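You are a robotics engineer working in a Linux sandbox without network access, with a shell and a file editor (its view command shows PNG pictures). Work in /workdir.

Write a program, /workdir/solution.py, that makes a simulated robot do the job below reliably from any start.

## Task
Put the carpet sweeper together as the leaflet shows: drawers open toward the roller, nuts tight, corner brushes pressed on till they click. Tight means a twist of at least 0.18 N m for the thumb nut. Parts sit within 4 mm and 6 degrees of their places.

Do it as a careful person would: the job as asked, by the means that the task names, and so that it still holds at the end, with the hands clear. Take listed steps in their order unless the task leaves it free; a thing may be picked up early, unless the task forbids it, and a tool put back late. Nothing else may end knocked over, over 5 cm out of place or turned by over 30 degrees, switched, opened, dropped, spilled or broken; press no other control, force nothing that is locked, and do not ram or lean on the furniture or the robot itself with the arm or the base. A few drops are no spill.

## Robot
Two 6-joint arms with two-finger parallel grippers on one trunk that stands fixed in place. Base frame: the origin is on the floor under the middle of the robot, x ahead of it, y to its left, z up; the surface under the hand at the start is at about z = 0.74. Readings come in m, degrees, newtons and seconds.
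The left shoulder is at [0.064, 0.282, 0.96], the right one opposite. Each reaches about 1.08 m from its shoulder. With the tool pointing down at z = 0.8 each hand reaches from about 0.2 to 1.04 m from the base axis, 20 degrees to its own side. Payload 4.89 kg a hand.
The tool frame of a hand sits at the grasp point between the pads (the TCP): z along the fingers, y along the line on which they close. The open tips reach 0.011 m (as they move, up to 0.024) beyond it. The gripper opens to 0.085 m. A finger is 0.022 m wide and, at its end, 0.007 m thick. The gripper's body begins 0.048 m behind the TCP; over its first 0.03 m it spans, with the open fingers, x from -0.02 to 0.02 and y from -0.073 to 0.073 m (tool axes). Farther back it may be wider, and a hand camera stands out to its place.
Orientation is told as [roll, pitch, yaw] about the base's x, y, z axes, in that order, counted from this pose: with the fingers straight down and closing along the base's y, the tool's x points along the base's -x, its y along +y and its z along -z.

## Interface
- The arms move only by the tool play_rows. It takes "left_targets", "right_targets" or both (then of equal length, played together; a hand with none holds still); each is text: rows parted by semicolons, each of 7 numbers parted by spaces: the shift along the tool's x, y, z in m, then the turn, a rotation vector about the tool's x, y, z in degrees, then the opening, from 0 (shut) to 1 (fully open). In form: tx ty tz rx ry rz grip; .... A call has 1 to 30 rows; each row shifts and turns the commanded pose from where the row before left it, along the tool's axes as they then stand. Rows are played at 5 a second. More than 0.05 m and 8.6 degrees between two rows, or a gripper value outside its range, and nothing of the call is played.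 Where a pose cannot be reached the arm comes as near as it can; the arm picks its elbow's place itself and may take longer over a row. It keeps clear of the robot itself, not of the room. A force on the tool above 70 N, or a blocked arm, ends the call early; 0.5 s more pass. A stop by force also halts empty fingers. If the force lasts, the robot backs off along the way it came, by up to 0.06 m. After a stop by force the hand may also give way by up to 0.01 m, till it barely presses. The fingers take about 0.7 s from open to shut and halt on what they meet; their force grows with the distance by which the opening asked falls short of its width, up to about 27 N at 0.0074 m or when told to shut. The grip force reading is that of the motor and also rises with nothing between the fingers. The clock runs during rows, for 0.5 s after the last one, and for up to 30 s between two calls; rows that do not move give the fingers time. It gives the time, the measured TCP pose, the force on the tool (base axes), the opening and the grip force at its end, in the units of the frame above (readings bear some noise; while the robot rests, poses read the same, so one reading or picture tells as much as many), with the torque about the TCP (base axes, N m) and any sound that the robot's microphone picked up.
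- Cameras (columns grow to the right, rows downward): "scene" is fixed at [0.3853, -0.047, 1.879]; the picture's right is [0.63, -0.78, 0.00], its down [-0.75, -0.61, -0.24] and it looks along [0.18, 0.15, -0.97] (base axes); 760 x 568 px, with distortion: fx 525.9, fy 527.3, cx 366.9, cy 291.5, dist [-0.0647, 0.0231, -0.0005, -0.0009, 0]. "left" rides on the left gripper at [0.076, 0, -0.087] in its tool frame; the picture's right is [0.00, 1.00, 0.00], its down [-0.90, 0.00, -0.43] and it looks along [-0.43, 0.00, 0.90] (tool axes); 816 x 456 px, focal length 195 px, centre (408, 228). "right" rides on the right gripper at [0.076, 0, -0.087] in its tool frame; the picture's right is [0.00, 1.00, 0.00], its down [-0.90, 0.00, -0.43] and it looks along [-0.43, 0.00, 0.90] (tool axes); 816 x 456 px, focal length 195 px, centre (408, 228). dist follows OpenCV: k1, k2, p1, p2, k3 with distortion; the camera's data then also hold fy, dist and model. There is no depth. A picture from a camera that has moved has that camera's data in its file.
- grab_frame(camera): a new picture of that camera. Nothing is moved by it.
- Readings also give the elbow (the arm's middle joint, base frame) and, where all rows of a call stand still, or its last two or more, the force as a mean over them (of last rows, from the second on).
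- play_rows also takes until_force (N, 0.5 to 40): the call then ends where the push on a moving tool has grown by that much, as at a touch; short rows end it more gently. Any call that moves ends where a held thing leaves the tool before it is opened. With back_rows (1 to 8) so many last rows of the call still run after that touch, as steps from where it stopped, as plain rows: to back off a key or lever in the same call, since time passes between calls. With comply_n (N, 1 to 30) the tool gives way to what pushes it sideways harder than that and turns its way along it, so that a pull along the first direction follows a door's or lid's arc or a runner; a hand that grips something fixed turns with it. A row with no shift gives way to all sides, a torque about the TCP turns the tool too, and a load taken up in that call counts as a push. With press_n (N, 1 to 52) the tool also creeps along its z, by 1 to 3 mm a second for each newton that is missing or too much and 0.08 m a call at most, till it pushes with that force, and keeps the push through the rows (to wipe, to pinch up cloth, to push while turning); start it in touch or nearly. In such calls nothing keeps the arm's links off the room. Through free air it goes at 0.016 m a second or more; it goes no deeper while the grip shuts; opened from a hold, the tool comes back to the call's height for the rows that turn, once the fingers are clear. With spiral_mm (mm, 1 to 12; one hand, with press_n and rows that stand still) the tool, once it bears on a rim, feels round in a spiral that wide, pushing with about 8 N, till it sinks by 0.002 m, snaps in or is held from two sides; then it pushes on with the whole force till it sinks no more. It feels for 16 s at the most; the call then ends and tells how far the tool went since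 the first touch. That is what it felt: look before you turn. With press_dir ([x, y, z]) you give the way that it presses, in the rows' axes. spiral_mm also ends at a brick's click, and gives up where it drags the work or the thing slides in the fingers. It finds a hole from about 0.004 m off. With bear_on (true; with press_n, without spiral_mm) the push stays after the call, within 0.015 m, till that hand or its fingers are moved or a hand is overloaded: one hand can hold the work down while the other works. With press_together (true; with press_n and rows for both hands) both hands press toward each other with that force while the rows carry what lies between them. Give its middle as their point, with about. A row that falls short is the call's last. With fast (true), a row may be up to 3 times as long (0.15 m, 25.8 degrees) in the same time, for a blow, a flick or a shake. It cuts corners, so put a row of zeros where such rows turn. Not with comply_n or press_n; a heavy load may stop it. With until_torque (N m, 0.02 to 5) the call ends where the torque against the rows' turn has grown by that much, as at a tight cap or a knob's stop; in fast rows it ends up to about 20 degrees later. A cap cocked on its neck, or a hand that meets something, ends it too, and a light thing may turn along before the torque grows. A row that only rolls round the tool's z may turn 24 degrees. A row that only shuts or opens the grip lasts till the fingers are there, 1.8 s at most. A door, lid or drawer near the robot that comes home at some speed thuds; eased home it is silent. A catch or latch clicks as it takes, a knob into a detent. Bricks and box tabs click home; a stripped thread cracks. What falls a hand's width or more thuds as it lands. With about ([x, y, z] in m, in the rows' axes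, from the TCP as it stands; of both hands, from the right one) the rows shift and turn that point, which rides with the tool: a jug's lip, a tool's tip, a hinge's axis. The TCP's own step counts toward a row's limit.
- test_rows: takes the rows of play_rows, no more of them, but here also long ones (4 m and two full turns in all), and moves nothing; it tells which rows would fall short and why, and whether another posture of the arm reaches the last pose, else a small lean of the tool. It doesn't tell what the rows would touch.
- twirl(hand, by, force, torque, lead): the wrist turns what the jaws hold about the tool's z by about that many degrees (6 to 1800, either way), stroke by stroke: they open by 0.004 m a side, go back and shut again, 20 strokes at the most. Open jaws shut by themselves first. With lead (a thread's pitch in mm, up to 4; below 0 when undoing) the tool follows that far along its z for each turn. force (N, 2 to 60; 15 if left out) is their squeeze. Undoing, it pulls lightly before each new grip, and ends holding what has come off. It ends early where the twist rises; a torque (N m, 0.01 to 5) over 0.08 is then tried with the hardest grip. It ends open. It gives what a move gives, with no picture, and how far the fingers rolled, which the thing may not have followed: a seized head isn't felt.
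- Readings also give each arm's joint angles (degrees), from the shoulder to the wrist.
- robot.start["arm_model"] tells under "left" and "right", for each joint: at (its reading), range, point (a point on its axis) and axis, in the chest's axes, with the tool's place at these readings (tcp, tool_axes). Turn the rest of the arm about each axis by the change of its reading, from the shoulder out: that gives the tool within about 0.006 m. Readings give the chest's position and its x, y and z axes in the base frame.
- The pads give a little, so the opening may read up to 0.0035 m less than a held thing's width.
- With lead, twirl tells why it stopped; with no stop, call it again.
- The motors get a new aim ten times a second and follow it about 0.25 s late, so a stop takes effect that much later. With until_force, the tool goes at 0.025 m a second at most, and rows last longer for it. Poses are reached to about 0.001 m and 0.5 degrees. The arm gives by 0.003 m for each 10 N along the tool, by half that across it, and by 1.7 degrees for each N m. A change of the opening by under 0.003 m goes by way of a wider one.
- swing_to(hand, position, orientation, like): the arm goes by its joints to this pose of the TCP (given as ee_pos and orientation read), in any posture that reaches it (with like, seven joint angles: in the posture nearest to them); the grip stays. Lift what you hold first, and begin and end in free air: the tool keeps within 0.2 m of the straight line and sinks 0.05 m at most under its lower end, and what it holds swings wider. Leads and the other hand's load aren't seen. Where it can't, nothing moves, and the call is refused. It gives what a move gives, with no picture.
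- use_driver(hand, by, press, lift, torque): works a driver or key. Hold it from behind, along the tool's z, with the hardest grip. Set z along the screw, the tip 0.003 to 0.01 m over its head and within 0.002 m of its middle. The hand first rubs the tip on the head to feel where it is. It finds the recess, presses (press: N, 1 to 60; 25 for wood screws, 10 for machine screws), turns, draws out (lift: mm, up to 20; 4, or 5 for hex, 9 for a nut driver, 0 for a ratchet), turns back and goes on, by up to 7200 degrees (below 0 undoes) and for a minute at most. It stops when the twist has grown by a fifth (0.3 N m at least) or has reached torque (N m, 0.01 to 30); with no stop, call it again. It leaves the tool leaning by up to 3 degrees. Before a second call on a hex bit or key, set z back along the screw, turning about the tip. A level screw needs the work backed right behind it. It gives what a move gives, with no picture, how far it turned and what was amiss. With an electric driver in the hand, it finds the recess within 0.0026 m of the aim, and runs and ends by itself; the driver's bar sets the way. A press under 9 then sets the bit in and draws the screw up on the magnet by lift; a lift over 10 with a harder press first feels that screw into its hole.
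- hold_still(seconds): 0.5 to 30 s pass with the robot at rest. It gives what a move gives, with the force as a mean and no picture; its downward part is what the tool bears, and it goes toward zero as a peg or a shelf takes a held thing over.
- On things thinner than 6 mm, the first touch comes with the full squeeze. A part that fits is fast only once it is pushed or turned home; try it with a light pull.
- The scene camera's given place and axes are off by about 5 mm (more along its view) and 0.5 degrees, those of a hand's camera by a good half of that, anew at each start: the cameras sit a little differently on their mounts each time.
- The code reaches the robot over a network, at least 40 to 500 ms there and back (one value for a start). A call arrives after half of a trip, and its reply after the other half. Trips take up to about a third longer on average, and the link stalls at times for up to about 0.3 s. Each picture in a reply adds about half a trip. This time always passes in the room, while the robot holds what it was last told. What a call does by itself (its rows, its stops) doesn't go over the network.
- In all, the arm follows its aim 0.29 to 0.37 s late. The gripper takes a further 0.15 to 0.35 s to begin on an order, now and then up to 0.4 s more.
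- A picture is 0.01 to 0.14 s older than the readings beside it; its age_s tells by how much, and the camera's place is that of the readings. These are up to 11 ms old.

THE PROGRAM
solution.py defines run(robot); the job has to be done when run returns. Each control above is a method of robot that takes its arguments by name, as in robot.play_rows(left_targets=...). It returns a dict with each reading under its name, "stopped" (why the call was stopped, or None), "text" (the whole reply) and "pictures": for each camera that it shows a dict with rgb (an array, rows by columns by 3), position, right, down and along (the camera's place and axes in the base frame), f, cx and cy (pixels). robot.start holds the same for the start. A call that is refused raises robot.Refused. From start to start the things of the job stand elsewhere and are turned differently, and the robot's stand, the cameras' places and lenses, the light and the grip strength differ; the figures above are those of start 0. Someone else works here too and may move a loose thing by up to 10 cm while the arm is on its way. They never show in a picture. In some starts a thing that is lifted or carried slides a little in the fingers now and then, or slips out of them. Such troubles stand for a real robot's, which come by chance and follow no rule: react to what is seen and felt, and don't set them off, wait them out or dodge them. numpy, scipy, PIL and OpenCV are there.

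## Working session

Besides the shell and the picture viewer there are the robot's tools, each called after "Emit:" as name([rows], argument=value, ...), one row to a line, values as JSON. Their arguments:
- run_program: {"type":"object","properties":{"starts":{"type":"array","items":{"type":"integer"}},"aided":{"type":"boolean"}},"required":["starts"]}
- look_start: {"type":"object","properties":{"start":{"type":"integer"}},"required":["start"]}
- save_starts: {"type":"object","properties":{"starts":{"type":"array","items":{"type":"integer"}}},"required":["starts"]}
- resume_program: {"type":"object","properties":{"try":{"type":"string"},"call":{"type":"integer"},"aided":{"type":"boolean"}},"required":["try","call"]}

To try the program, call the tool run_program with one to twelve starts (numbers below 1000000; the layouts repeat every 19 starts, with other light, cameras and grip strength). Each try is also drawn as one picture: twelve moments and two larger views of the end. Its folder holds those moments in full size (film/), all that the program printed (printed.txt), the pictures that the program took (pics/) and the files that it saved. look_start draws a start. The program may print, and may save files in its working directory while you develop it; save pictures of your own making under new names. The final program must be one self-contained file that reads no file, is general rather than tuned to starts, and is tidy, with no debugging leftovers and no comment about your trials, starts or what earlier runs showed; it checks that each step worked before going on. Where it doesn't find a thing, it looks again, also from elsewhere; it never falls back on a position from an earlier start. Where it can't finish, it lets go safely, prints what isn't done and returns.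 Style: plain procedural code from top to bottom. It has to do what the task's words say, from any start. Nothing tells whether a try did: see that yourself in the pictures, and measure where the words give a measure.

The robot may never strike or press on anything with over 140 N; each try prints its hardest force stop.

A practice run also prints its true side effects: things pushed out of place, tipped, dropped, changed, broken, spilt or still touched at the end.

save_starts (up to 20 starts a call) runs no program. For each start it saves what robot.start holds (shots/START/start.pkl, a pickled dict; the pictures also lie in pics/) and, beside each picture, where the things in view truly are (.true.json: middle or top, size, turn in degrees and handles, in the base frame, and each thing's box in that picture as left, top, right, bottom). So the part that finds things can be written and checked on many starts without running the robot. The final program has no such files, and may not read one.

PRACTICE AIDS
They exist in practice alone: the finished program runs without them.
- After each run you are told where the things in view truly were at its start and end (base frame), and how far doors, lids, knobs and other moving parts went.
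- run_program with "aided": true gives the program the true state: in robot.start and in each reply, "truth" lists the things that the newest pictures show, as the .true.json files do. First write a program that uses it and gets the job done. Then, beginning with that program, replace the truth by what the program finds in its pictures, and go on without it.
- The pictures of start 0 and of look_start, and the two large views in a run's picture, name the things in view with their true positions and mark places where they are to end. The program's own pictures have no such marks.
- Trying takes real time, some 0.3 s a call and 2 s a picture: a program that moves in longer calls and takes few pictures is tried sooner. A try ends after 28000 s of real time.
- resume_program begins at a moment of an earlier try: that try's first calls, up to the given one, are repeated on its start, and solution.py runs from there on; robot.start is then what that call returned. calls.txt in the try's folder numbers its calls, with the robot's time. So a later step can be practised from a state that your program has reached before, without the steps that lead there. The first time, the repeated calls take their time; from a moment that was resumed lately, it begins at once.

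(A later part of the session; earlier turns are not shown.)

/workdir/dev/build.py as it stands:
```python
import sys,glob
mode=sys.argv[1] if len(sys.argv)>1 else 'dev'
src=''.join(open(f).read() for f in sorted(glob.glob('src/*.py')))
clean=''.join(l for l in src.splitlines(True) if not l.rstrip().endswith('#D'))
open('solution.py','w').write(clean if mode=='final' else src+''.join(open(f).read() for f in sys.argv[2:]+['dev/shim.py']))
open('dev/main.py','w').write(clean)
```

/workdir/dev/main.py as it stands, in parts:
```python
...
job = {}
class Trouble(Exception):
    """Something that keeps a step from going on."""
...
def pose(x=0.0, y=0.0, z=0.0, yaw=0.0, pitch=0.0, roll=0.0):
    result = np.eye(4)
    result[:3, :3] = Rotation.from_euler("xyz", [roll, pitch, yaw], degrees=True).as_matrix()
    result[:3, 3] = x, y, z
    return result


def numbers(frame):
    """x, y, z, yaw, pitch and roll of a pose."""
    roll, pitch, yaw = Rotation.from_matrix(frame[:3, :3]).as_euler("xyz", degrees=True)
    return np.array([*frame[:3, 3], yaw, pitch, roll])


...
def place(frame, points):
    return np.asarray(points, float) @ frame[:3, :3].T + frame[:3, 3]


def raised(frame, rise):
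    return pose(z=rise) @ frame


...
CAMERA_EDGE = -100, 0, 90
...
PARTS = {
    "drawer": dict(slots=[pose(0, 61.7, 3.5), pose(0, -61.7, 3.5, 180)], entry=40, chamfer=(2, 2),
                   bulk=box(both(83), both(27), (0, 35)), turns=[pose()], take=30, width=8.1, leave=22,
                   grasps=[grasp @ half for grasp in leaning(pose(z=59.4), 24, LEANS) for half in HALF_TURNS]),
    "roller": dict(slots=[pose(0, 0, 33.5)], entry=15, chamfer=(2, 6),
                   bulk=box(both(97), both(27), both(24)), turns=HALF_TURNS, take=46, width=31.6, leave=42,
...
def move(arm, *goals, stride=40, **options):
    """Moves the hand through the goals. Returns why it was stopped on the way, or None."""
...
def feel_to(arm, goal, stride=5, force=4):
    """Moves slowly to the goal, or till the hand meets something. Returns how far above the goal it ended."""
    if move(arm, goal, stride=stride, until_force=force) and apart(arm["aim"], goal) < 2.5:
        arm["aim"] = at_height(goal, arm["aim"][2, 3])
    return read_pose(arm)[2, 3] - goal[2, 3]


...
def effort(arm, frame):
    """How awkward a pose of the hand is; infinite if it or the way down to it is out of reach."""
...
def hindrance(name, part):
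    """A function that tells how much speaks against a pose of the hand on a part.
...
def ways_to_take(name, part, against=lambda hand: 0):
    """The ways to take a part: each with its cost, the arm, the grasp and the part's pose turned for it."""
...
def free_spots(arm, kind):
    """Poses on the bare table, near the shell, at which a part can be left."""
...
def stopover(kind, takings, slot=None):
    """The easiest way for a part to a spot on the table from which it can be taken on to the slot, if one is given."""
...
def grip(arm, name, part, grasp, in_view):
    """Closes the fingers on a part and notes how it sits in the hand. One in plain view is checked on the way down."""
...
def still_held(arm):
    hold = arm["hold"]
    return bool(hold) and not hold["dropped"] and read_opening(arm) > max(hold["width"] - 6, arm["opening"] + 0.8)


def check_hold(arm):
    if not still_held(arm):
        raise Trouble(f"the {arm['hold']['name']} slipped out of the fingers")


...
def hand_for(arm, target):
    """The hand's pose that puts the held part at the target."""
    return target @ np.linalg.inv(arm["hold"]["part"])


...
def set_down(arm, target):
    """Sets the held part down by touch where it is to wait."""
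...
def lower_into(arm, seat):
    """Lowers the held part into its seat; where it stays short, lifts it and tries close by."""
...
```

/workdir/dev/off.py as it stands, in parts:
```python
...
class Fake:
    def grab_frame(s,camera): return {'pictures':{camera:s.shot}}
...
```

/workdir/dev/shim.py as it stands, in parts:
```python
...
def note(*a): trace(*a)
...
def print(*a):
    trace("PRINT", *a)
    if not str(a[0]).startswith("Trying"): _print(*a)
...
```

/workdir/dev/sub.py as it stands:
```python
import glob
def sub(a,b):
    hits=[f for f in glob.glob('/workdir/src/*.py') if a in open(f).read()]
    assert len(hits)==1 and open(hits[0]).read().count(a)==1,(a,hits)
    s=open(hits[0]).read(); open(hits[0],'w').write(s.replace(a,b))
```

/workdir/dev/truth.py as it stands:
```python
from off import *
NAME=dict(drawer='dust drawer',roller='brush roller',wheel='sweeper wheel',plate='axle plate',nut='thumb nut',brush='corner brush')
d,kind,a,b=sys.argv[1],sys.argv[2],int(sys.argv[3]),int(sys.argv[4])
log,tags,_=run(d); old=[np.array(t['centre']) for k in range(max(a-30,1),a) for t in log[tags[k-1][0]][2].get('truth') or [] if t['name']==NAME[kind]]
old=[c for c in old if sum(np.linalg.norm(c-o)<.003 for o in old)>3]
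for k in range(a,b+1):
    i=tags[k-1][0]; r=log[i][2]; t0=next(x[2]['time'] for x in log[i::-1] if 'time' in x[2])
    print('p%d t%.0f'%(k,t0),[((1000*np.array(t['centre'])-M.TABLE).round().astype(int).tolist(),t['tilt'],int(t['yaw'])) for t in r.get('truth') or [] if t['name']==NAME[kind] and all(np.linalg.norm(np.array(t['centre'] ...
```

View /workdir/runs/023_start64/film.png

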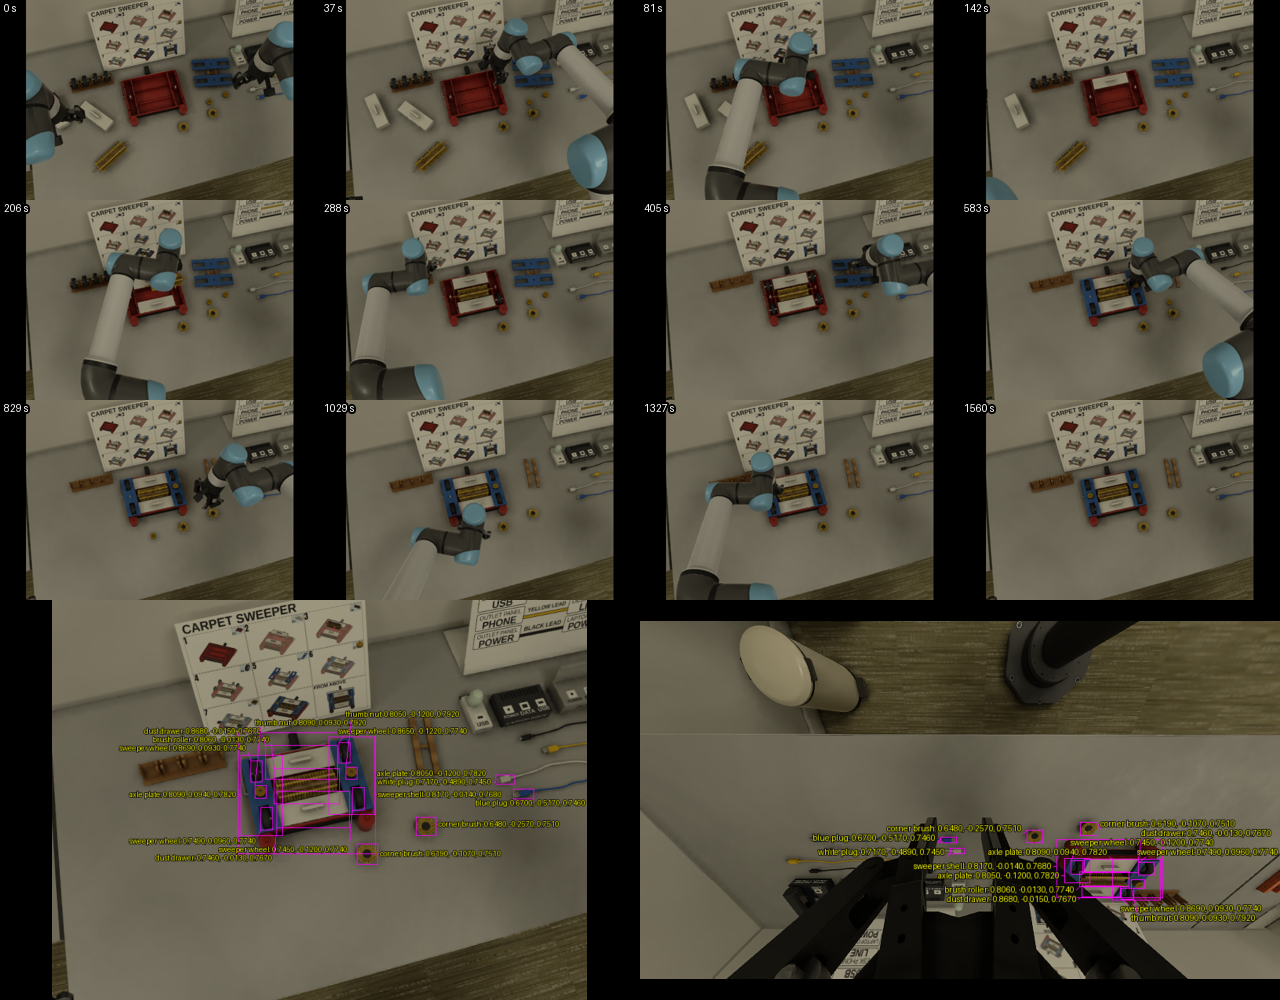

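```bash
cd /workdir && cat > solution.py <<'E'
def show(tag, r):
    print(tag, r['stopped'], r.get('fingers rolled'), [r['left_'+k] for k in ('ee_pos','orientation','ft_force','ft_torque','opening','gripper_force')], r.get('heard'))
def run(robot):
    show('start', robot.start)
    z = "0 0 0 0 0 0 %f"
    show('twirl15', robot.twirl(hand='left', by=120, lead=1.0, torque=0.25))
    show('still', robot.play_rows(left_targets="; ".join([z % .43]*5)))
    show('shut', robot.play_rows(left_targets="; ".join([z % 0]*6)))
    show('open', robot.play_rows(left_targets="; ".join([z % .43]*3)))
    r = robot.twirl(hand='left', by=120, lead=1.0, torque=0.25, force=30); show('twirl30', r); print(r['text'])
    r = robot.twirl(hand='left', by=120, lead=1.0, torque=0.25, force=60); show('twirl60', r)
    show('shut', robot.play_rows(left_targets="; ".join([z % 0]*6)))
    for i in range(6):
        show('turn', robot.play_rows(left_targets="; ".join(["0 0 0 0 0 1 0"]*2+[z % 0]*5), until_torque=0.25))
    show('open', robot.play_rows(left_targets="; ".join([z % .43]*3)))
    robot.grab_frame(camera='left')
E
ls runs/023_start64/pics | tail -30 | tr '\n' ' '
```

```text
542_right.json 542_right.png 545_right.json 545_right.png 548_right.json 548_right.png 552_right.json 552_right.png 555_right.json 555_right.png 558_right.json 558_right.png 561_right.json 561_right.png 566_left.json 566_left.png 569_left.json 569_left.png 572_left.json 572_left.png 575_left.json 575_left.png 580_left.json 580_left.png 583_left.json 583_left.png 589_left.json 589_left.png 593_left.json 593_left.png 
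```

Emit:
resume_program(try="023_start64", call=549)

```text
start 64: the program ran to its end; ended at 1344 s after 15 calls; force stops 0; side effects: none; picture: runs/024_start64/film.png
truly, at the start (base frame, m): sweeper shell middle [0.818, -0.014, 0.768], turned -91.0 degrees; brush roller middle [0.567, 0.231, 0.765], turned 29.0 degrees; sweeper wheel middle [0.946, 0.338, 0.774], turned -180.0 degrees; sweeper wheel middle [0.946, 0.286, 0.774], turned -180.0 degrees; sweeper wheel middle [0.946, 0.234, 0.774], turned -180.0 degrees; sweeper wheel middle [0.946, 0.182, 0.774], turned -180.0 degrees; dust drawer middle [0.764, 0.266, 0.764], turned 40.0 degrees; axle plate middle [0.808, -0.318, 0.753], turned -10.0 degrees; dust drawer middle [0.832, 0.438, 0.764], turned -164.0 degrees; axle plate middle [0.896, -0.334, 0.753], turned -10.0 degrees; thumb nut middle [0.707, -0.26, 0.746], turned 98.0 degrees; corner brush middle [0.619, -0.107, 0.751], turned -1.0 degrees; thumb nut middle [0.723, -0.349, 0.746], turned 62.0 degrees; corner brush middle [0.648, -0.257, 0.751], turned -162.0 degrees; white plug middle [0.717, -0.489, 0.745], turned 0.0 degrees; blue plug middle [0.67, -0.517, 0.746], turned 0.0 degrees
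truly, at the end (base frame, m): sweeper shell middle [0.817, -0.014, 0.768], turned -91.0 degrees; brush roller middle [0.806, -0.013, 0.774], turned -1.0 degrees; sweeper wheel middle [0.869, 0.093, 0.774], turned 179.0 degrees; sweeper wheel middle [0.749, 0.096, 0.774], turned 179.0 degrees; sweeper wheel middle [0.745, -0.12, 0.774], turned 179.0 degrees; sweeper wheel middle [0.865, -0.122, 0.774], turned 179.0 degrees; dust drawer middle [0.868, -0.015, 0.767], turned -91.0 degrees; axle plate middle [0.809, 0.094, 0.782], turned -90.0 degrees; dust drawer middle [0.746, -0.013, 0.767], turned 89.0 degrees; axle plate middle [0.806, -0.12, 0.782], turned -91.0 degrees; thumb nut middle [0.809, 0.094, 0.792], turned 130.0 degrees; corner brush middle [0.619, -0.107, 0.751], turned -1.0 degrees; thumb nut middle [0.805, -0.12, 0.792], turned 72.0 degrees; corner brush middle [0.648, -0.257, 0.751], turned -162.0 degrees; wheel cradle middle [0.946, 0.261, 0.759], turned -90.0 degrees; sweeper leaflet middle [1.084, -0.02, 0.873], turned -90.0 degrees
0.0 [[0.8087, 0.0939, 0.8127], [0.0, -0.4, -136.2], [-0.3, -0.4, 0.7], [-0.02, 0.02, 0.0], 0.038, 0.1] None
still None None [[0.8083, 0.093, 0.8124], [0.0, -0.4, -136.2], [0.3, 0.8, 0.2], [-0.01, 0.02, 0.03], 0.0364, 0.1] None
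shut None None [[0.8082, 0.093, 0.8125], [0.0, -0.4, -136.2], [-0.7, -0.3, 0.2], [0.01, -0.01, 0.0], 0.0248, 39.2] None
open None None [[0.8082, 0.093, 0.8127], [0.0, -0.3, -136.2], [0.1, -0.5, -0.6], [-0.02, 0.02, 0.03], 0.0372, 0.1] None
twirl30 None 120.0 [[0.8082, 0.0925, 0.8124], [-0.2, -0.2, -136.1], [0.4, -0.6, -0.7], [0.02, -0.02, 0.01], 0.0363, 0.0] None
time: 1306.7
left_ee_pos: [0.8082, 0.0925, 0.8124]
left_orientation: [-0.2, -0.2, -136.1]
left_ft_force: [0.4, -0.6, -0.7]
left_mean force: [-0.08, 0.84, -0.02]
left_ft_torque: [0.02, -0.02, 0.01]
left_opening: 0.0363
left_gripper_force: 0.0
left_joint angles: [14.2, 54.4, 0.0, 58.5, 112.7, 89.9, -121.9]
left_elbow: [0.3925, 0.3279, 1.2081]
right_ee_pos: [0.4301, -0.4807, 1.0391]
right_orientation: [0.0, 0.1, 0.0]
right_ft_force: [-0.1, 0.4, -0.2]
right_mean force: [-0.03, 0.05, 0.06]
right_ft_torque: [-0.02, 0.02, 0.0]
right_opening: 0.0373
right_gripper_force: 0.0
right_joint angles: [-30.2, -18.2, 0.0, 120.3, 102.0, 90.0, -30.3]
right_elbow: [-0.0514, -0.3472, 1.3634]
chest position: [-0.0001, -0.0, 0.96]
chest axes: [[1.0, 0.0, 0.0], [0.0, 1.0, 0.0], [0.0, 0.0, 1.0]]
fingers rolled: 120.0
strokes: 2
twirl60 None 120.0 [[0.8086, 0.0912, 0.8124], [-0.3, -0.3, -136.1], [0.2, -0.3, -0.1], [-0.01, 0.03, 0.0], 0.0388, 0.1] None
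shut None None [[0.8079, 0.0923, 0.8124], [-0.6, -0.3, -136.0], [-2.3, 2.1, 0.9], [0.06, 0.06, 0.05], 0.0258, 40.3] None
turn None None [[0.8079, 0.0925, 0.8124], [-0.4, -0.5, -138.5], [-3.5, 1.0, 2.4], [0.06, 0.11, 0.03], 0.0258, 39.9] None
turn None None [[0.8078, 0.0924, 0.8124], [-0.5, -0.5, -140.4], [-3.7, 1.4, 0.8], [0.02, 0.04, -0.04], 0.0258, 39.6] None
turn None None [[0.8079, 0.0924, 0.8124], [-0.6, -0.5, -142.4], [-5.9, 2.1, 0.9], [0.09, 0.12, 0.01], 0.0258, 39.6] None
turn None None [[0.8077, 0.0925, 0.8124], [-0.4, -0.3, -144.0], [-2.7, 1.4, 0.7], [0.02, 0.05, 0.01], 0.0258, 39.3] None
turn None None [[0.8077, 0.0927, 0.8125], [-0.1, -0.5, -146.4], [-4.1, 0.0, 1.7], [0.05, 0.05, 0.0], 0.0258, 40.3] None
turn None None [[0.8077, 0.0927, 0.8124], [-0.3, -0.5, -148.3], [-6.5, 2.2, 1.3], [0.04, 0.15, 0.02], 0.0258, 40.3] None
open None None [[0.8077, 0.0928, 0.8125], [-0.3, -0.5, -148.3], [0.2, -0.8, -0.6], [0.01, 0.0, 0.02], 0.0363, 0.1] None
```

```bash
cd /workdir && sed -n '350,355p;536,542p' runs/023_start64/calls.txt; ls runs/024_start64/pics; cat > solution.py <<'E'
def run(robot):
    r = robot.grab_frame(camera='left')
    print([t for t in r['truth'] if 'nut' in t['name']])
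    robot.play_rows(left_targets="0 0 -0.03 0 0 0 1; 0 0 -0.02 0 0 0 1; -0.04 0 0 0 0 0 1; 0 0 0 0 0 0 1")
    r = robot.grab_frame(camera='left')
    print([t for t in r['truth'] if 'nut' in t['name']])
E
cat dev/mont.py
```

```text
350 522.9 s play_rows
351 524.2 s play_rows
352 525.6 s play_rows
353 525.9 s grab_frame
354 528.3 s play_rows
355 582.6 s twirl
536 1041.8 s grab_frame
537 1042.3 s test_rows
538 1044.0 s play_rows
539 1047.0 s play_rows
540 1047.2 s grab_frame
541 1051.2 s play_rows
542 1105.9 s twirl
621_left.json
621_left.png
import sys,pickle,numpy as np,cv2
# usage: mont.py out cols scale gain files...   (file[:x0,y0,x1,y1])
out,cols,sc,gain=sys.argv[1],int(sys.argv[2]),float(sys.argv[3]),float(sys.argv[4])
ims=[]
for f in sys.argv[5:]:
    crop=None
    if ':' in f: f,c=f.split(':'); crop=list(map(int,c.split(',')))
    im=pickle.load(open(f,'rb'))['rgb'][:,:,::-1] if f.endswith('pkl') else cv2.imread(f)
    if crop: im=im[crop[1]:crop[3],crop[0]:crop[2]]
    im=cv2.resize(np.ascontiguousarray(im),None,fx=sc,fy=sc,interpolation=cv2.INTER_CUBIC if sc>=1 else cv2.INTER_AREA)
    im=(255*(im/255.)**(1/gain)).astype(np.uint8)
    cv2.putText(im,f.split('/')[-1],(3,14),0,0.5,(0,255,0),1)
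    ims.append(im)
h=max(i.shape[0] for i in ims); w=max(i.shape[1] for i in ims)
W=np.zeros((h*((len(ims)+cols-1)//cols),w*cols,3),np.uint8)
for k,i in enumerate(ims): W[(k//cols)*h:(k//cols)*h+i.shape[0],(k%cols)*w:(k%cols)*w+i.shape[1]]=i
cv2.imwrite(out,W)
```

Emit:
resume_program(try="023_start64", call=549, aided=true)

```text
start 64: the program ran to its end; ended at 1276 s after 3 calls; force stops 0; side effects: none; picture: runs/025_start64/film.png
truly, at the start (base frame, m): sweeper shell middle [0.818, -0.014, 0.768], turned -91.0 degrees; brush roller middle [0.567, 0.231, 0.765], turned 29.0 degrees; sweeper wheel middle [0.946, 0.338, 0.774], turned -180.0 degrees; sweeper wheel middle [0.946, 0.286, 0.774], turned -180.0 degrees; sweeper wheel middle [0.946, 0.234, 0.774], turned -180.0 degrees; sweeper wheel middle [0.946, 0.182, 0.774], turned -180.0 degrees; dust drawer middle [0.764, 0.266, 0.764], turned 40.0 degrees; axle plate middle [0.808, -0.318, 0.753], turned -10.0 degrees; dust drawer middle [0.832, 0.438, 0.764], turned -164.0 degrees; axle plate middle [0.896, -0.334, 0.753], turned -10.0 degrees; thumb nut middle [0.707, -0.26, 0.746], turned 98.0 degrees; corner brush middle [0.619, -0.107, 0.751], turned -1.0 degrees; thumb nut middle [0.723, -0.349, 0.746], turned 62.0 degrees; corner brush middle [0.648, -0.257, 0.751], turned -162.0 degrees; white plug middle [0.717, -0.489, 0.745], turned 0.0 degrees; blue plug middle [0.67, -0.517, 0.746], turned 0.0 degrees
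truly, at the end (base frame, m): sweeper shell middle [0.817, -0.014, 0.768], turned -91.0 degrees; brush roller middle [0.806, -0.013, 0.774], turned -1.0 degrees; sweeper wheel middle [0.869, 0.093, 0.774], turned 179.0 degrees; sweeper wheel middle [0.749, 0.096, 0.774], turned 179.0 degrees; sweeper wheel middle [0.745, -0.12, 0.774], turned 179.0 degrees; sweeper wheel middle [0.865, -0.121, 0.774], turned 179.0 degrees; dust drawer middle [0.868, -0.014, 0.767], turned -91.0 degrees; axle plate middle [0.809, 0.095, 0.782], turned -90.0 degrees; dust drawer middle [0.746, -0.013, 0.767], turned 89.0 degrees; axle plate middle [0.805, -0.12, 0.782], turned -91.0 degrees; thumb nut middle [0.809, 0.095, 0.792], turned 130.0 degrees; corner brush middle [0.619, -0.107, 0.751], turned -1.0 degrees; thumb nut middle [0.805, -0.12, 0.792], turned 72.0 degrees; corner brush middle [0.648, -0.257, 0.751], turned -162.0 degrees; wheel cradle middle [0.946, 0.261, 0.759], turned -90.0 degrees; sweeper leaflet middle [1.084, -0.02, 0.873], turned -90.0 degrees
[{'name': 'thumb nut', 'centre': [0.809, 0.095, 0.792], 'size': [0.026, 0.026, 0.013], 'yaw': 130.0, 'tilt': 180, 'foot_top_z': [0.786, 0.799]}, {'name': 'thumb nut', 'centre': [0.805, -0.12, 0.792], 'size': [0.026, 0.026, 0.013], 'yaw': 72.0, 'tilt': 0, 'foot_top_z': [0.786, 0.799]}]
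[{'name': 'thumb nut', 'centre': [0.809, 0.095, 0.792], 'size': [0.026, 0.026, 0.013], 'yaw': 130.0, 'tilt': 180, 'foot_top_z': [0.786, 0.799]}, {'name': 'thumb nut', 'centre': [0.805, -0.12, 0.792], 'size': [0.026, 0.026, 0.013], 'yaw': 72.0, 'tilt': 0, 'foot_top_z': [0.786, 0.799]}]
```

```bash
cd /workdir && cp runs/023_start64/solution.py solution.py; ls runs/025_start64/pics; python3 dev/mont.py v/a.png 2 1.6 1.5 runs/023_start64/pics/575_left.png:250,0,570,240 runs/023_start64/pics/580_left.png:250,120,570,360 runs/023_start64/pics/583_left.png:250,120,570,360 $(ls runs/025_start64/pics/*.png | tail -1):250,120,570,360; grep -h "lowered nut\|eased nut" runs/02[02]*/trace.txt | awk '{gsub(/[\[\]]/," "); print $3, $7}' | sort -k2 -n | awk '{printf "%s%s ", substr($1,1,1), $2}'
```

```text
607_left.json
607_left.png
609_left.json
609_left.png
e5.8 e5.9 e5.9 l5.9 l5.9 l5.9 l5.9 l5.9 e6. e6. l6. l6. l6. l6. l6. l6. e6.1 l6.1 l6.1 l6.1 l6.1 l6.1 l6.1 e6.2 e6.2 e6.2 l6.2 l6.2 l6.2 l6.2 l6.2 l6.2 l6.3 l6.3 l6.3 l6.3 l6.3 l6.3 l6.3 l6.4 l6.4 l6.4 l6.5 l6.5 l9.4 l9.7 l9.8 l10.2 l10.4 l10.5 l10.5 l10.7 e10.9 l10.9 e11. l11. e11.1 e11.1 e11.1 l11.1 l11.1 l11.1 e11.2 e11.2 l11.2 e11.3 e11.3 e11.3 e11.3 l11.3 l11.3 l11.3 l11.3 l11.3 l11.4 e11.5 l11.5 l11.5 
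```

View /workdir/v/a.png

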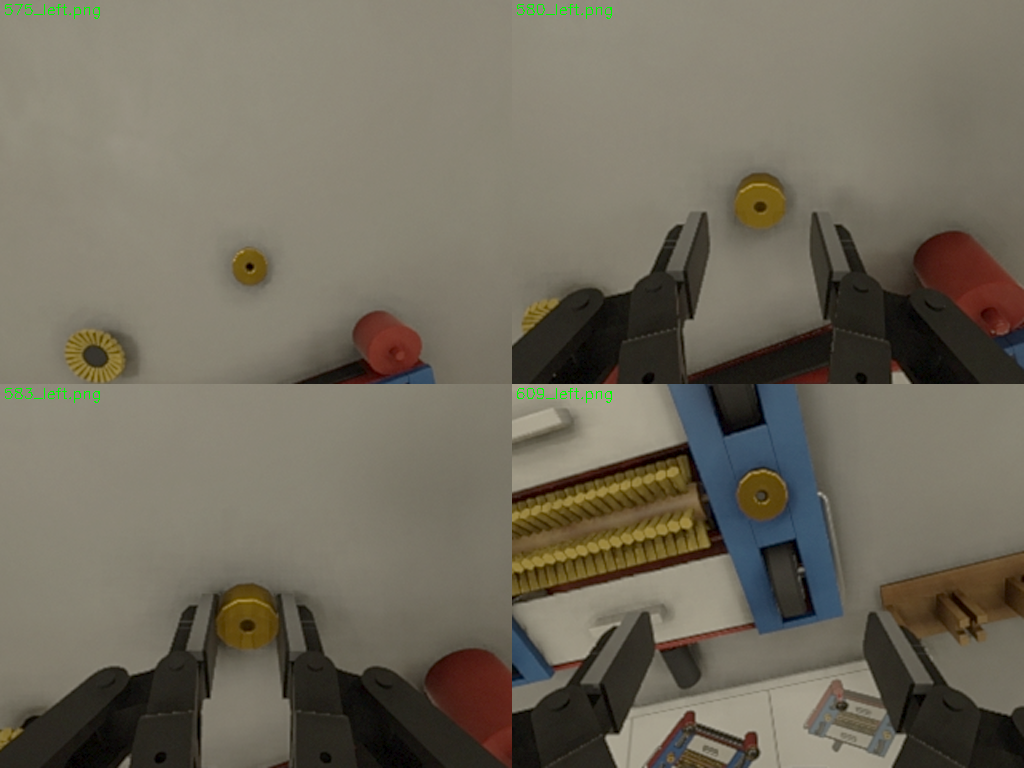

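```bash
cd /workdir && PYTHONPATH=dev python3 - <<'E'
from sub import sub
sub('''def free_spots(arm, kind):
    """Poses on the bare table, near the shell, at which a part can be left."""''','''def free_spots(arm, kind, margin=45):
    """Poses on the bare table, near the shell, at which a part can be left with a margin around it."""''')
sub('''axis=1).max() + 45
''','''axis=1).max() + margin
''')
sub('''    """Lowers the held part into its seat; where it stays short, lifts it and tries close by."""''',
    '''    """Lowers the held part into its seat, trying close by where it stays short. Returns the gap that is left."""''')
sub('''PARTS[kind]["chamfer"][0]):
            return
''','''PARTS[kind]["chamfer"][0]):
            return gap
''')
sub('''def press_home(arm, seat):''','''def turn_over(arm):
    """Takes the held nut off its stud and turns it over on the table, by way of standing it on its rim."""
    grasp, on_rim = pose(z=6.3, pitch=-40) @ pose(4.5, 0, 23), pose(-6.3, 0, 12.6, pitch=90)

    def awkwardness(spot):
        against = hindrance("fallen nut", spot)
        return sum(effort(arm, hand) + against(hand) for hand in (spot @ grasp, spot @ on_rim @ grasp))

    lift(arm, PARTS["nut"]["entry"])
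    spot = min(free_spots(arm, "nut", margin=110), key=awkwardness)
    note("turn over", numbers(spot), awkwardness(spot))  #D
    check_hold(arm)
    set_down(arm, spot)
    job["suspects"].append(spot)
    for rise in 0, 6.3:
        grip(arm, "fallen nut", raised(spot, rise), grasp, in_view=False)
        lift(arm, 20)
        move(arm, raised(hand_for(arm, spot @ on_rim), 16))
        set_down(arm, spot @ on_rim)


def press_home(arm, seat):''')
sub('''def pick_up(way, in_view):''','''def lift(arm, rise):
    """Draws the held part straight up, gently."""
    if feel_to(arm, raised(arm["aim"], rise), force=15) < -3 and still_held(arm):
        raise Trouble(f"the {arm['hold']['name']} is caught on something")
    check_hold(arm)


def pick_up(way, in_view):''')
sub('''    if feel_to(arm, raised(arm["aim"], 15), force=15) < -3 and still_held(arm):
        raise Trouble(f"the {way['name']} is caught on something")
    check_hold(arm)
''','''    lift(arm, 15)
''')
sub('''    """Brings a part one step on: into a slot, or to a stopover."""''','''    """Brings a part one step on: into a slot, or to a stopover.

    A nut that slides right down its stud without meeting the thread is upside down, and is turned over.
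    """''')
sub('''    lower_into(arm, way["slot"] @ way["turn"])
    seat = job["shell"] @ way["slot"]
    if kind == "nut":
''','''    gap = lower_into(arm, way["slot"] @ way["turn"])
    seat = job["shell"] @ way["slot"]
    if kind == "nut" and gap < 3:
        turn_over(arm)
        return
    if kind == "nut":
''')
sub('''    way = way or stopover(kind, [taking for name in names for taking in ways_to_take(name, part, hindrance(name, part))])
''','''    way = way or stopover(kind, [each for name in names for each in ways_to_take(name, part, hindrance(name, part))])
''')
E
cat > dev/exp6.py <<'E'

# resume with everything up to the plates fitted (and NUTS_DONE nuts)
_fit_all = fit_all
def back_line(): return job["shell"][0, 3] + 90
def fit_all(kind):
    if kind in ("drawer", "roller", "wheel", "plate"): return
    _fit_all(kind)
_search_shell = search_shell
def search_shell():
    if not job["fitted"]:
        job["fitted"] = [(k, s) for k in ("drawer", "roller", "wheel", "plate") for s in PARTS[k]["slots"]] + [("nut", PARTS["nut"]["slots"][1])]
    _search_shell()
E
python3 dev/build.py dev dev/exp6.py; grep grab_frame runs/023_start64/calls.txt | tail -6; cd dev; python3 - <<'E'
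from main import *
np.set_printoptions(precision=1,suppress=True)
grasp, on_rim = pose(z=6.3, pitch=-40) @ pose(4.5, 0, 23), pose(-6.3, 0, 12.6, pitch=90)
for h in grasp,on_rim@grasp: print(numbers(h),place(h,[[11,0,-23.8],[-11,0,-23.8],CAMERA_EDGE]))
print(numbers(pose(807,-14,0,-91)@PARTS['nut']['slots'][1]))
E
```

```text
520 1016.0 s grab_frame
523 1023.1 s grab_frame
527 1029.6 s grab_frame
530 1034.3 s grab_frame
536 1041.8 s grab_frame
540 1047.2 s grab_frame
[-11.3   0.   26.8   0.  -40.    0. ] [[  12.4    0.    15.7]
 [  -4.5    0.     1.5]
 [-145.8    0.    31.5]]
[20.5  0.  23.9  0.  50.   0. ] [[  9.4   0.    0.2]
 [ -4.8   0.   17.1]
 [ 25.2   0.  158.4]]
[ 805.1 -121.    45.8  -91.     0.     0. ]
```

Emit:
resume_program(try="023_start64", call=523, aided=true)

```text
start 64: the program ran to its end; ended at 1703 s after 301 calls; force stops 0; side effects: none; picture: runs/026_start64/film.png
truly, at the start (base frame, m): sweeper shell middle [0.818, -0.014, 0.768], turned -91.0 degrees; brush roller middle [0.567, 0.231, 0.765], turned 29.0 degrees; sweeper wheel middle [0.946, 0.338, 0.774], turned -180.0 degrees; sweeper wheel middle [0.946, 0.286, 0.774], turned -180.0 degrees; sweeper wheel middle [0.946, 0.234, 0.774], turned -180.0 degrees; sweeper wheel middle [0.946, 0.182, 0.774], turned -180.0 degrees; dust drawer middle [0.764, 0.266, 0.764], turned 40.0 degrees; axle plate middle [0.808, -0.318, 0.753], turned -10.0 degrees; dust drawer middle [0.832, 0.438, 0.764], turned -164.0 degrees; axle plate middle [0.896, -0.334, 0.753], turned -10.0 degrees; thumb nut middle [0.707, -0.26, 0.746], turned 98.0 degrees; corner brush middle [0.619, -0.107, 0.751], turned -1.0 degrees; thumb nut middle [0.723, -0.349, 0.746], turned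 62.0 degrees; corner brush middle [0.648, -0.257, 0.751], turned -162.0 degrees; white plug middle [0.717, -0.489, 0.745], turned 0.0 degrees; blue plug middle [0.67, -0.517, 0.746], turned 0.0 degrees
truly, at the end (base frame, m): sweeper shell middle [0.817, -0.013, 0.768], turned -91.0 degrees; brush roller middle [0.806, -0.012, 0.774], turned -1.0 degrees; sweeper wheel middle [0.869, 0.094, 0.774], turned 179.0 degrees; sweeper wheel middle [0.749, 0.097, 0.774], turned 179.0 degrees; sweeper wheel middle [0.745, -0.119, 0.774], turned 179.0 degrees; sweeper wheel middle [0.865, -0.121, 0.774], turned 179.0 degrees; dust drawer middle [0.868, -0.014, 0.767], turned -91.0 degrees; axle plate middle [0.809, 0.095, 0.782], turned -90.0 degrees; dust drawer middle [0.746, -0.012, 0.767], turned 89.0 degrees; axle plate middle [0.806, -0.12, 0.782], turned -91.0 degrees; thumb nut middle [0.809, 0.095, 0.792], turned 42.0 degrees; corner brush middle [0.693, -0.125, 0.79], turned -17.0 degrees; thumb nut middle [0.805, -0.119, 0.792], turned 72.0 degrees; corner brush middle [0.697, 0.105, 0.79], turned -163.0 degrees; blue plug middle [0.67, -0.517, 0.746], turned 0.0 degrees; white plug middle [0.717, -0.489, 0.745], turned 0.0 degrees
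The sweeper is put together.
```

```bash
cd /workdir; cut -c1-170 runs/026_start64/trace.txt | head -60; cd dev; python3 truth.py 026_start64 nut 21 40
```

```text
[44 p14] calibrated right [806.4 -12.9 -0. -91.2] [ 0.3 -1. 3.3 -0.1 -0. 0. ] [1. 1. 1. 1. 1. 1.]
[64 p20] calibrated left [806.5 -12.9 -0. -91.4] [ 1.9 -2.2 -3.9 -0. 0.1 0.2] [1. 1. 1. 1. 1. 1.]
[64 p20] leads nut [606. 32. -0. -0.] [840. 37. 0. 0.]
[67 p21] close look nut [606.3 32.4 -0. -0. ] [605.9 31.7 0. 0. ]
[67 p21] plan nut [605.9 31.7 0. -45. -0. 0. ] left [-45. -0. 0.] [809.1 94.1 71.3 -16.4 -0. 0. ] 
[71 p22] confirm nut [0. 0.2 0. ] 0.86
[73 p22] width 24.00
[74 p23] confirm nut [ 0.1 -0.2 0. ] 0.84
[74 p23] held [ 0.3 0. -0.7 0. 0. 0. ] [ 0. -0.1 0.2 0. -1.8 -0. ]
[80 p24] in hand nut [ 0. -0. 0.3 0. -2.1 -0. ] 0.35 1.00 0.98 0.96 24.00 0.29
[80 p24] shell [-0.1 -0.1 -0.1] 1.00
[84 p25] in hand nut [ 0.1 0. 0.4 0. -2.8 -0. ] 0.43 0.98 0.91 0.91 24.00 0.42
[85 p25] lowered nut [-0.2 -0.1 9.9 -0.1 0.2 0.1] False
[86 p25] eased nut [-0.1 0. 0.2 0.1 0. 0.1] False
[87 p25] PRINT Trying again: the nut is caught on something.
[91 p25] set down [ 0.4 0.1 0. -0. 0. -0. ]
[98 p26] shell [-0. -0. 0.2] 1.00
[109 p29] stray? nut 0.94 [607.2 30.8 -1.3 0.1 -4.9 -2.7]
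[109 p29] stray? tilted nut 0.61 [766.1 39.6 54.6 -13.1 71.2 -8.4]
[109 p29] stray? tilted nut 0.53 [ 629. -90.9 13. -108.6 65. 7.6]
[109 p29] stray? tilted nut 0.50 [ 601.4 -119.8 14.8 -139.1 72. -175.8]
[118 p32] stray? nut 1.00 [605. 32.2 -1.9 -0. 2.7 -0.7]
[118 p32] stray? tilted nut 0.53 [ 799. -122.7 60. 24. 58.8 -9.9]
[118 p32] stray? nut 0.48 [811.5 -38.9 48.7 -1.3 11. -14.8]
[129 p35] stray? nut 0.95 [606.7 32.3 -0.9 -0. -0.6 3.9]
[129 p35] stray? tilted nut 0.61 [ 616.9 -114.2 14.1 -101. 80.8 5.8]
[129 p35] stray? tilted nut 0.56 [768.8 -48.2 48. 0.1 70.5 -0.1]
[129 p35] stray? tilted nut 0.55 [ 654.3 -254. 16.2 -135. 69.8 179.7]
[134 p36] close look nut [606.7 32.3 -0.9 -0. ] [606. 31.5 0. 0. ]
[134 p36] plan nut [606. 31.5 0. -15. -0. -0. ] left [-15. -0. -0.] [808.7 94.2 71.3 -16.3 -0. 0. ] 
[138 p37] confirm nut [ 0.3 -0.1 -0. ] 0.85
[140 p37] width 25.60
[141 p38] confirm nut [-0.2 -0.2 -0. ] 0.84
[141 p38] held [-0.3 0. -0.7 0. 0. 0. ] [-0.1 -0.1 0.5 0. -2.9 -0. ]
[147 p39] in hand nut [-0. -0. 0.1 0. -0.6 -0. ] 0.12 1.00 1.00 1.00 25.60 0.09
[147 p39] shell [-0. 0. -0.2] 1.00
[151 p40] in hand nut [ 0. 0. 0.3 0. -1.3 0. ] 0.16 1.00 1.00 1.00 25.60 0.35
[152 p40] lowered nut [-0.2 -0.3 0.5 0. 0.2 -0.3] False
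[156 p41] turn over [540. 174. 0. 0. 0. 0.] 15.35
[160 p41] set down [ 0.2 -0.5 0.3 0. -0.3 0.1]
[167 p41] width 25.70
[168 p42] held [0.1 0. 0.5 0. 0. 0. ] [0. 0. 0. 0. 0. 0.]
[172 p42] set down [-1.3 0. 0.4 0.1 -0.2 -0.1]
[179 p42] width 24.10
[180 p43] held [-0.4 0. -0.3 0. 0. 0. ] [-0. 0. 0. 0. 0. 0.]
[184 p43] set down [-0.3 -0.3 -0.1 0. 0. 0. ]
[195 p46] stray? nut 0.95 [542.5 175.2 -1.8 0.1 -4.5 -1.5]
[195 p46] stray? tilted nut 0.48 [ 369.1 218.6 21.7 179.6 57.6 -179.3]
[204 p49] stray? nut 0.86 [ 542.7 173.7 -1.9 -179.8 7.8 4.1]
[204 p49] stray? tilted nut 0.48 [229. 199. 27.8 179.3 60.8 1.2]
[207 p50] close look nut [542.5 175.2 -1.8 0.1] [541.4 175.9 0. -0. ]
[207 p50] plan nut [541.4 175.9 0. -15. -0. 0. ] left [-15. -0. 0.] [809.1 94.3 71.3 -16.4 -0. 0. ] 
[211 p51] confirm nut [ 0.1 -0.2 -0. ] 0.85
[213 p51] width 25.90
[214 p52] confirm nut [ 0.1 0. -0. ] 0.88
[214 p52] held [-0. 0. 0.4 0. 0. 0. ] [-0.1 -0. 0.5 0. -2.9 -0. ]
[220 p53] in hand nut [-0.2 -0.1 0.3 0. -0.3 0. ] 0.11 1.00 1.00 1.00 25.90 0.24
[220 p53] shell [ 0.2 0.1 -0. ] 1.00
[224 p54] in hand nut [ 0.1 -0. 0.3 0. -1.4 0. ] 0.16 1.00 0.98 0.98 25.90 0.26
[225 p54] lowered nut [-0.1 0. 10.4 0.1 0.1 -0.1] False
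p21 t1113 []
p22 t1120 []
p23 t1124 []
p24 t1132 [([850, 17, 94], 180, 142)]
p25 t1136 [([810, 94, 71], 180, 142)]
p26 t1168 []
p27 t1180 []
p28 t1184 []
p29 t1188 []
p30 t1197 []
p31 t1202 []
p32 t1206 []
p33 t1219 []
p34 t1223 []
p35 t1227 []
p36 t1240 []
p37 t1247 []
p38 t1252 []
p39 t1260 [([852, 16, 95], 180, 112)]
p40 t1264 [([810, 94, 70], 180, 112)]
```

```bash
cd /workdir/dev; python3 truth.py 026_start64 nut 41 54; python3 - <<'E'
from off import *
log,tags,_=run('026_start64')
for i in (85,86,87,88,89,152,153):
    n,kw,r=log[i]
    print(i,n,{k:v for k,v in kw.items() if 'targets' not in k},r.get('stopped'),[r.get('left_'+k) for k in('ee_pos','ft_force','opening')])
E
sed -n '60,100p' ../runs/026_start64/trace.txt | cut -c1-170 | grep -v "confirm\|held\|width"
```

```text
p41 t1273 [([558, 177, 223], 180, 116)]
p42 t1298 [([541, 173, 7], 180, 128)]
p43 t1325 [([541, 173, 12], 90, 90)]
p44 t1344 [([542, 176, 6], 0, 71)]
p45 t1349 [([542, 176, 6], 0, 71)]
p46 t1353 [([542, 176, 6], 0, 71)]
p47 t1362 [([542, 176, 6], 0, 71)]
p48 t1366 [([542, 176, 6], 0, 71)]
p49 t1370 [([542, 176, 6], 0, 71)]
p50 t1378 [([542, 176, 6], 0, 71)]
p51 t1385 [([542, 176, 6], 0, 71)]
p52 t1390 [([542, 176, 7], 0, 70)]
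p53 t1398 [([851, 17, 96], 0, 69)]
p54 t1402 [([809, 94, 70], 0, 69)]
85 play_rows {'until_force': 4} stopped in row 9 (left hand): the force on the tool changed by as much as was asked; the commanded pose now lies on the row's line, as far along as the tool got [[0.8088, 0.0943, 0.8219], [0.5, -0.9, -0.8], 0.024]
86 play_rows {'press_n': 8, 'comply_n': 1, 'press_dir': [-0.0035, 0.0017, 1.0]} None [[0.8088, 0.0943, 0.8122], [-2.3, 1.4, 11.3], 0.024]
87 play_rows {'until_force': 15} None [[0.8088, 0.0945, 0.8246], [-0.3, -0.1, -0.3], 0.024]
88 test_rows {} None [None, None, None]
89 play_rows {} None [[0.606, 0.031, 0.8397], [-0.1, -0.2, -0.5], 0.024]
152 play_rows {'until_force': 4} stopped in row 16 (left hand): the force on the tool changed by as much as was asked; the commanded pose now lies on the row's line, as far along as the tool got [[0.8092, 0.0939, 0.8125], [-0.1, -0.4, -0.6], 0.0256]
153 play_rows {'until_force': 15} None [[0.8089, 0.0938, 0.8304], [0.0, -0.2, -0.9], 0.0256]
[225 p54] lowered nut [-0.1 0. 10.4 0.1 0.1 -0.1] False
[226 p54] eased nut [-0.5 0.5 6.3 -0. 0. -0.2] False
[227 p54] twirl None 720.00 [ 0.3 -0. 5. -0. 0.8 0.6]
[229 p54] twirl None 720.00 [ 0.7 0.4 0.4 -0.9 0.1 0.4]
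[231 p54] twirl None 720.00 [ 0.1 0.2 0.7 -0.1 0.1 0.4]
[233 p54] STOP twirl the twist at the wrist rose to the torque asked for
[233 p54] twirl the twist at the wrist rose to the torque asked for 8.00 [ 0.2 0.2 1.5 -0.1 0. -14.2]
[235 p54] STOP twirl the twist at the wrist rose to the torque asked for
[235 p54] twirl the twist at the wrist rose to the torque asked for 0.00 [ 0.2 0.2 1.5 0. 0. -8.5]
[241 p55] shell [-1. -0.3 -0.1] 1.00
[241 p55] seated nut [0.1 0. 0. 0. 0. 0. ] 0.93
[241 p55] leads brush [ 648. -256. -0. -0.] [ 619. -106. -0. 0.]
[246 p56] close look brush [ 647.8 -256.4 -0. -0. ] [ 647.3 -256.7 0. -0. ]
[246 p56] plan brush [ 647.3 -256.7 0. -0. -0. -0. ] right [-0. -0. -0.] [697.3 106. 69.8 -1.5 -0. -0. ] 
[259 p59] in hand brush [ 0.1 -0.1 -0.2 -0.3 0.7 -0. ] 0.21 0.97 0.97 0.97 44.30 -0.26
[259 p59] shell [0.4 0.3 0.2] 1.00
[263 p60] in hand brush [-0.2 -0.1 0.2 -0.5 0.5 -0. ] 0.13 0.98 0.98 0.98 44.30 0.16
[264 p60] HEARD ['heard: snap']
[264 p60] lowered brush [-0.2 -0.3 0.4 0.2 -0.1 0.2] True
[269 p61] shell [-0. -0.1 -0.4] 1.00
[269 p61] seated brush [-0.7 -1.2 0. 0. -0. 0. ] 1.00
[272 p62] close look brush [ 618.8 -106.4 -0. 0. ] [ 618.4 -106.9 0. 0. ]
[272 p62] plan brush [ 618.4 -106.9 0. 15. -0. -0. ] right [15. -0. -0.] [ 691.1 -123.9 69.8 -1.7 -0. -0. ] 
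[285 p65] in hand brush [ 0.4 0. -0.3 0.3 -0.2 -0. ] 0.13 1.00 1.00 1.00 43.80 -0.35
[285 p65] shell [-0. 0.2 0.4] 1.00
[289 p66] in hand brush [-0.2 -0. 0.3 0. -0.1 -0. ] 0.10 1.00 1.00 1.00 43.80 0.30
[290 p66] lowered brush [ 0.4 -2.5 9. -0. 0.2 0.1] False
[293 p67] in hand brush [-0.1 -0. 0.1 0. -0.2 -0. ] 0.09 1.00 1.00 1.00 43.80 0.10
[294 p67] HEARD ['heard: snap']
[294 p67] lowered brush [ 0.5 -0.2 0.3 -0.4 -0.3 -0.3] True
[299 p68] shell [-0. 0.7 -0.1] 1.00
[299 p68] seated brush [-0.1 -0.5 0. -0. 0. 0. ] 1.00
[301 p68] PRINT The sweeper is put together.
```

```bash
cd /workdir && PYTHONPATH=dev python3 - <<'E'
from sub import sub
sub('''    if feel_to(arm, raised(arm["aim"], rise), force=15) < -3 and still_held(arm):''','''    if move(arm, raised(arm["aim"], rise), stride=5, until_force=15) and still_held(arm):''')
E
python3 dev/build.py dev; f=($(ls runs/023_start67/pics/*.png | grep -v /000_)); echo ${f[@]:20:30} | sed 's#runs/023_start67/pics/##g'; python3 dev/mont.py v/a.png 4 0.42 1.4 ${f[@]:21:16}
```

```text
081_left.png 085_left.png 090_left.png 093_left.png 101_left.png 105_left.png 110_left.png 115_left.png 119_left.png 124_left.png 129_left.png 134_left.png 139_left.png 143_left.png 148_left.png 152_left.png 168_right.png 174_left.png 177_left.png 181_left.png 187_left.png 191_left.png 195_left.png 201_left.png 204_left.png 208_left.png 212_left.png 215_left.png 219_left.png 222_left.png
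```

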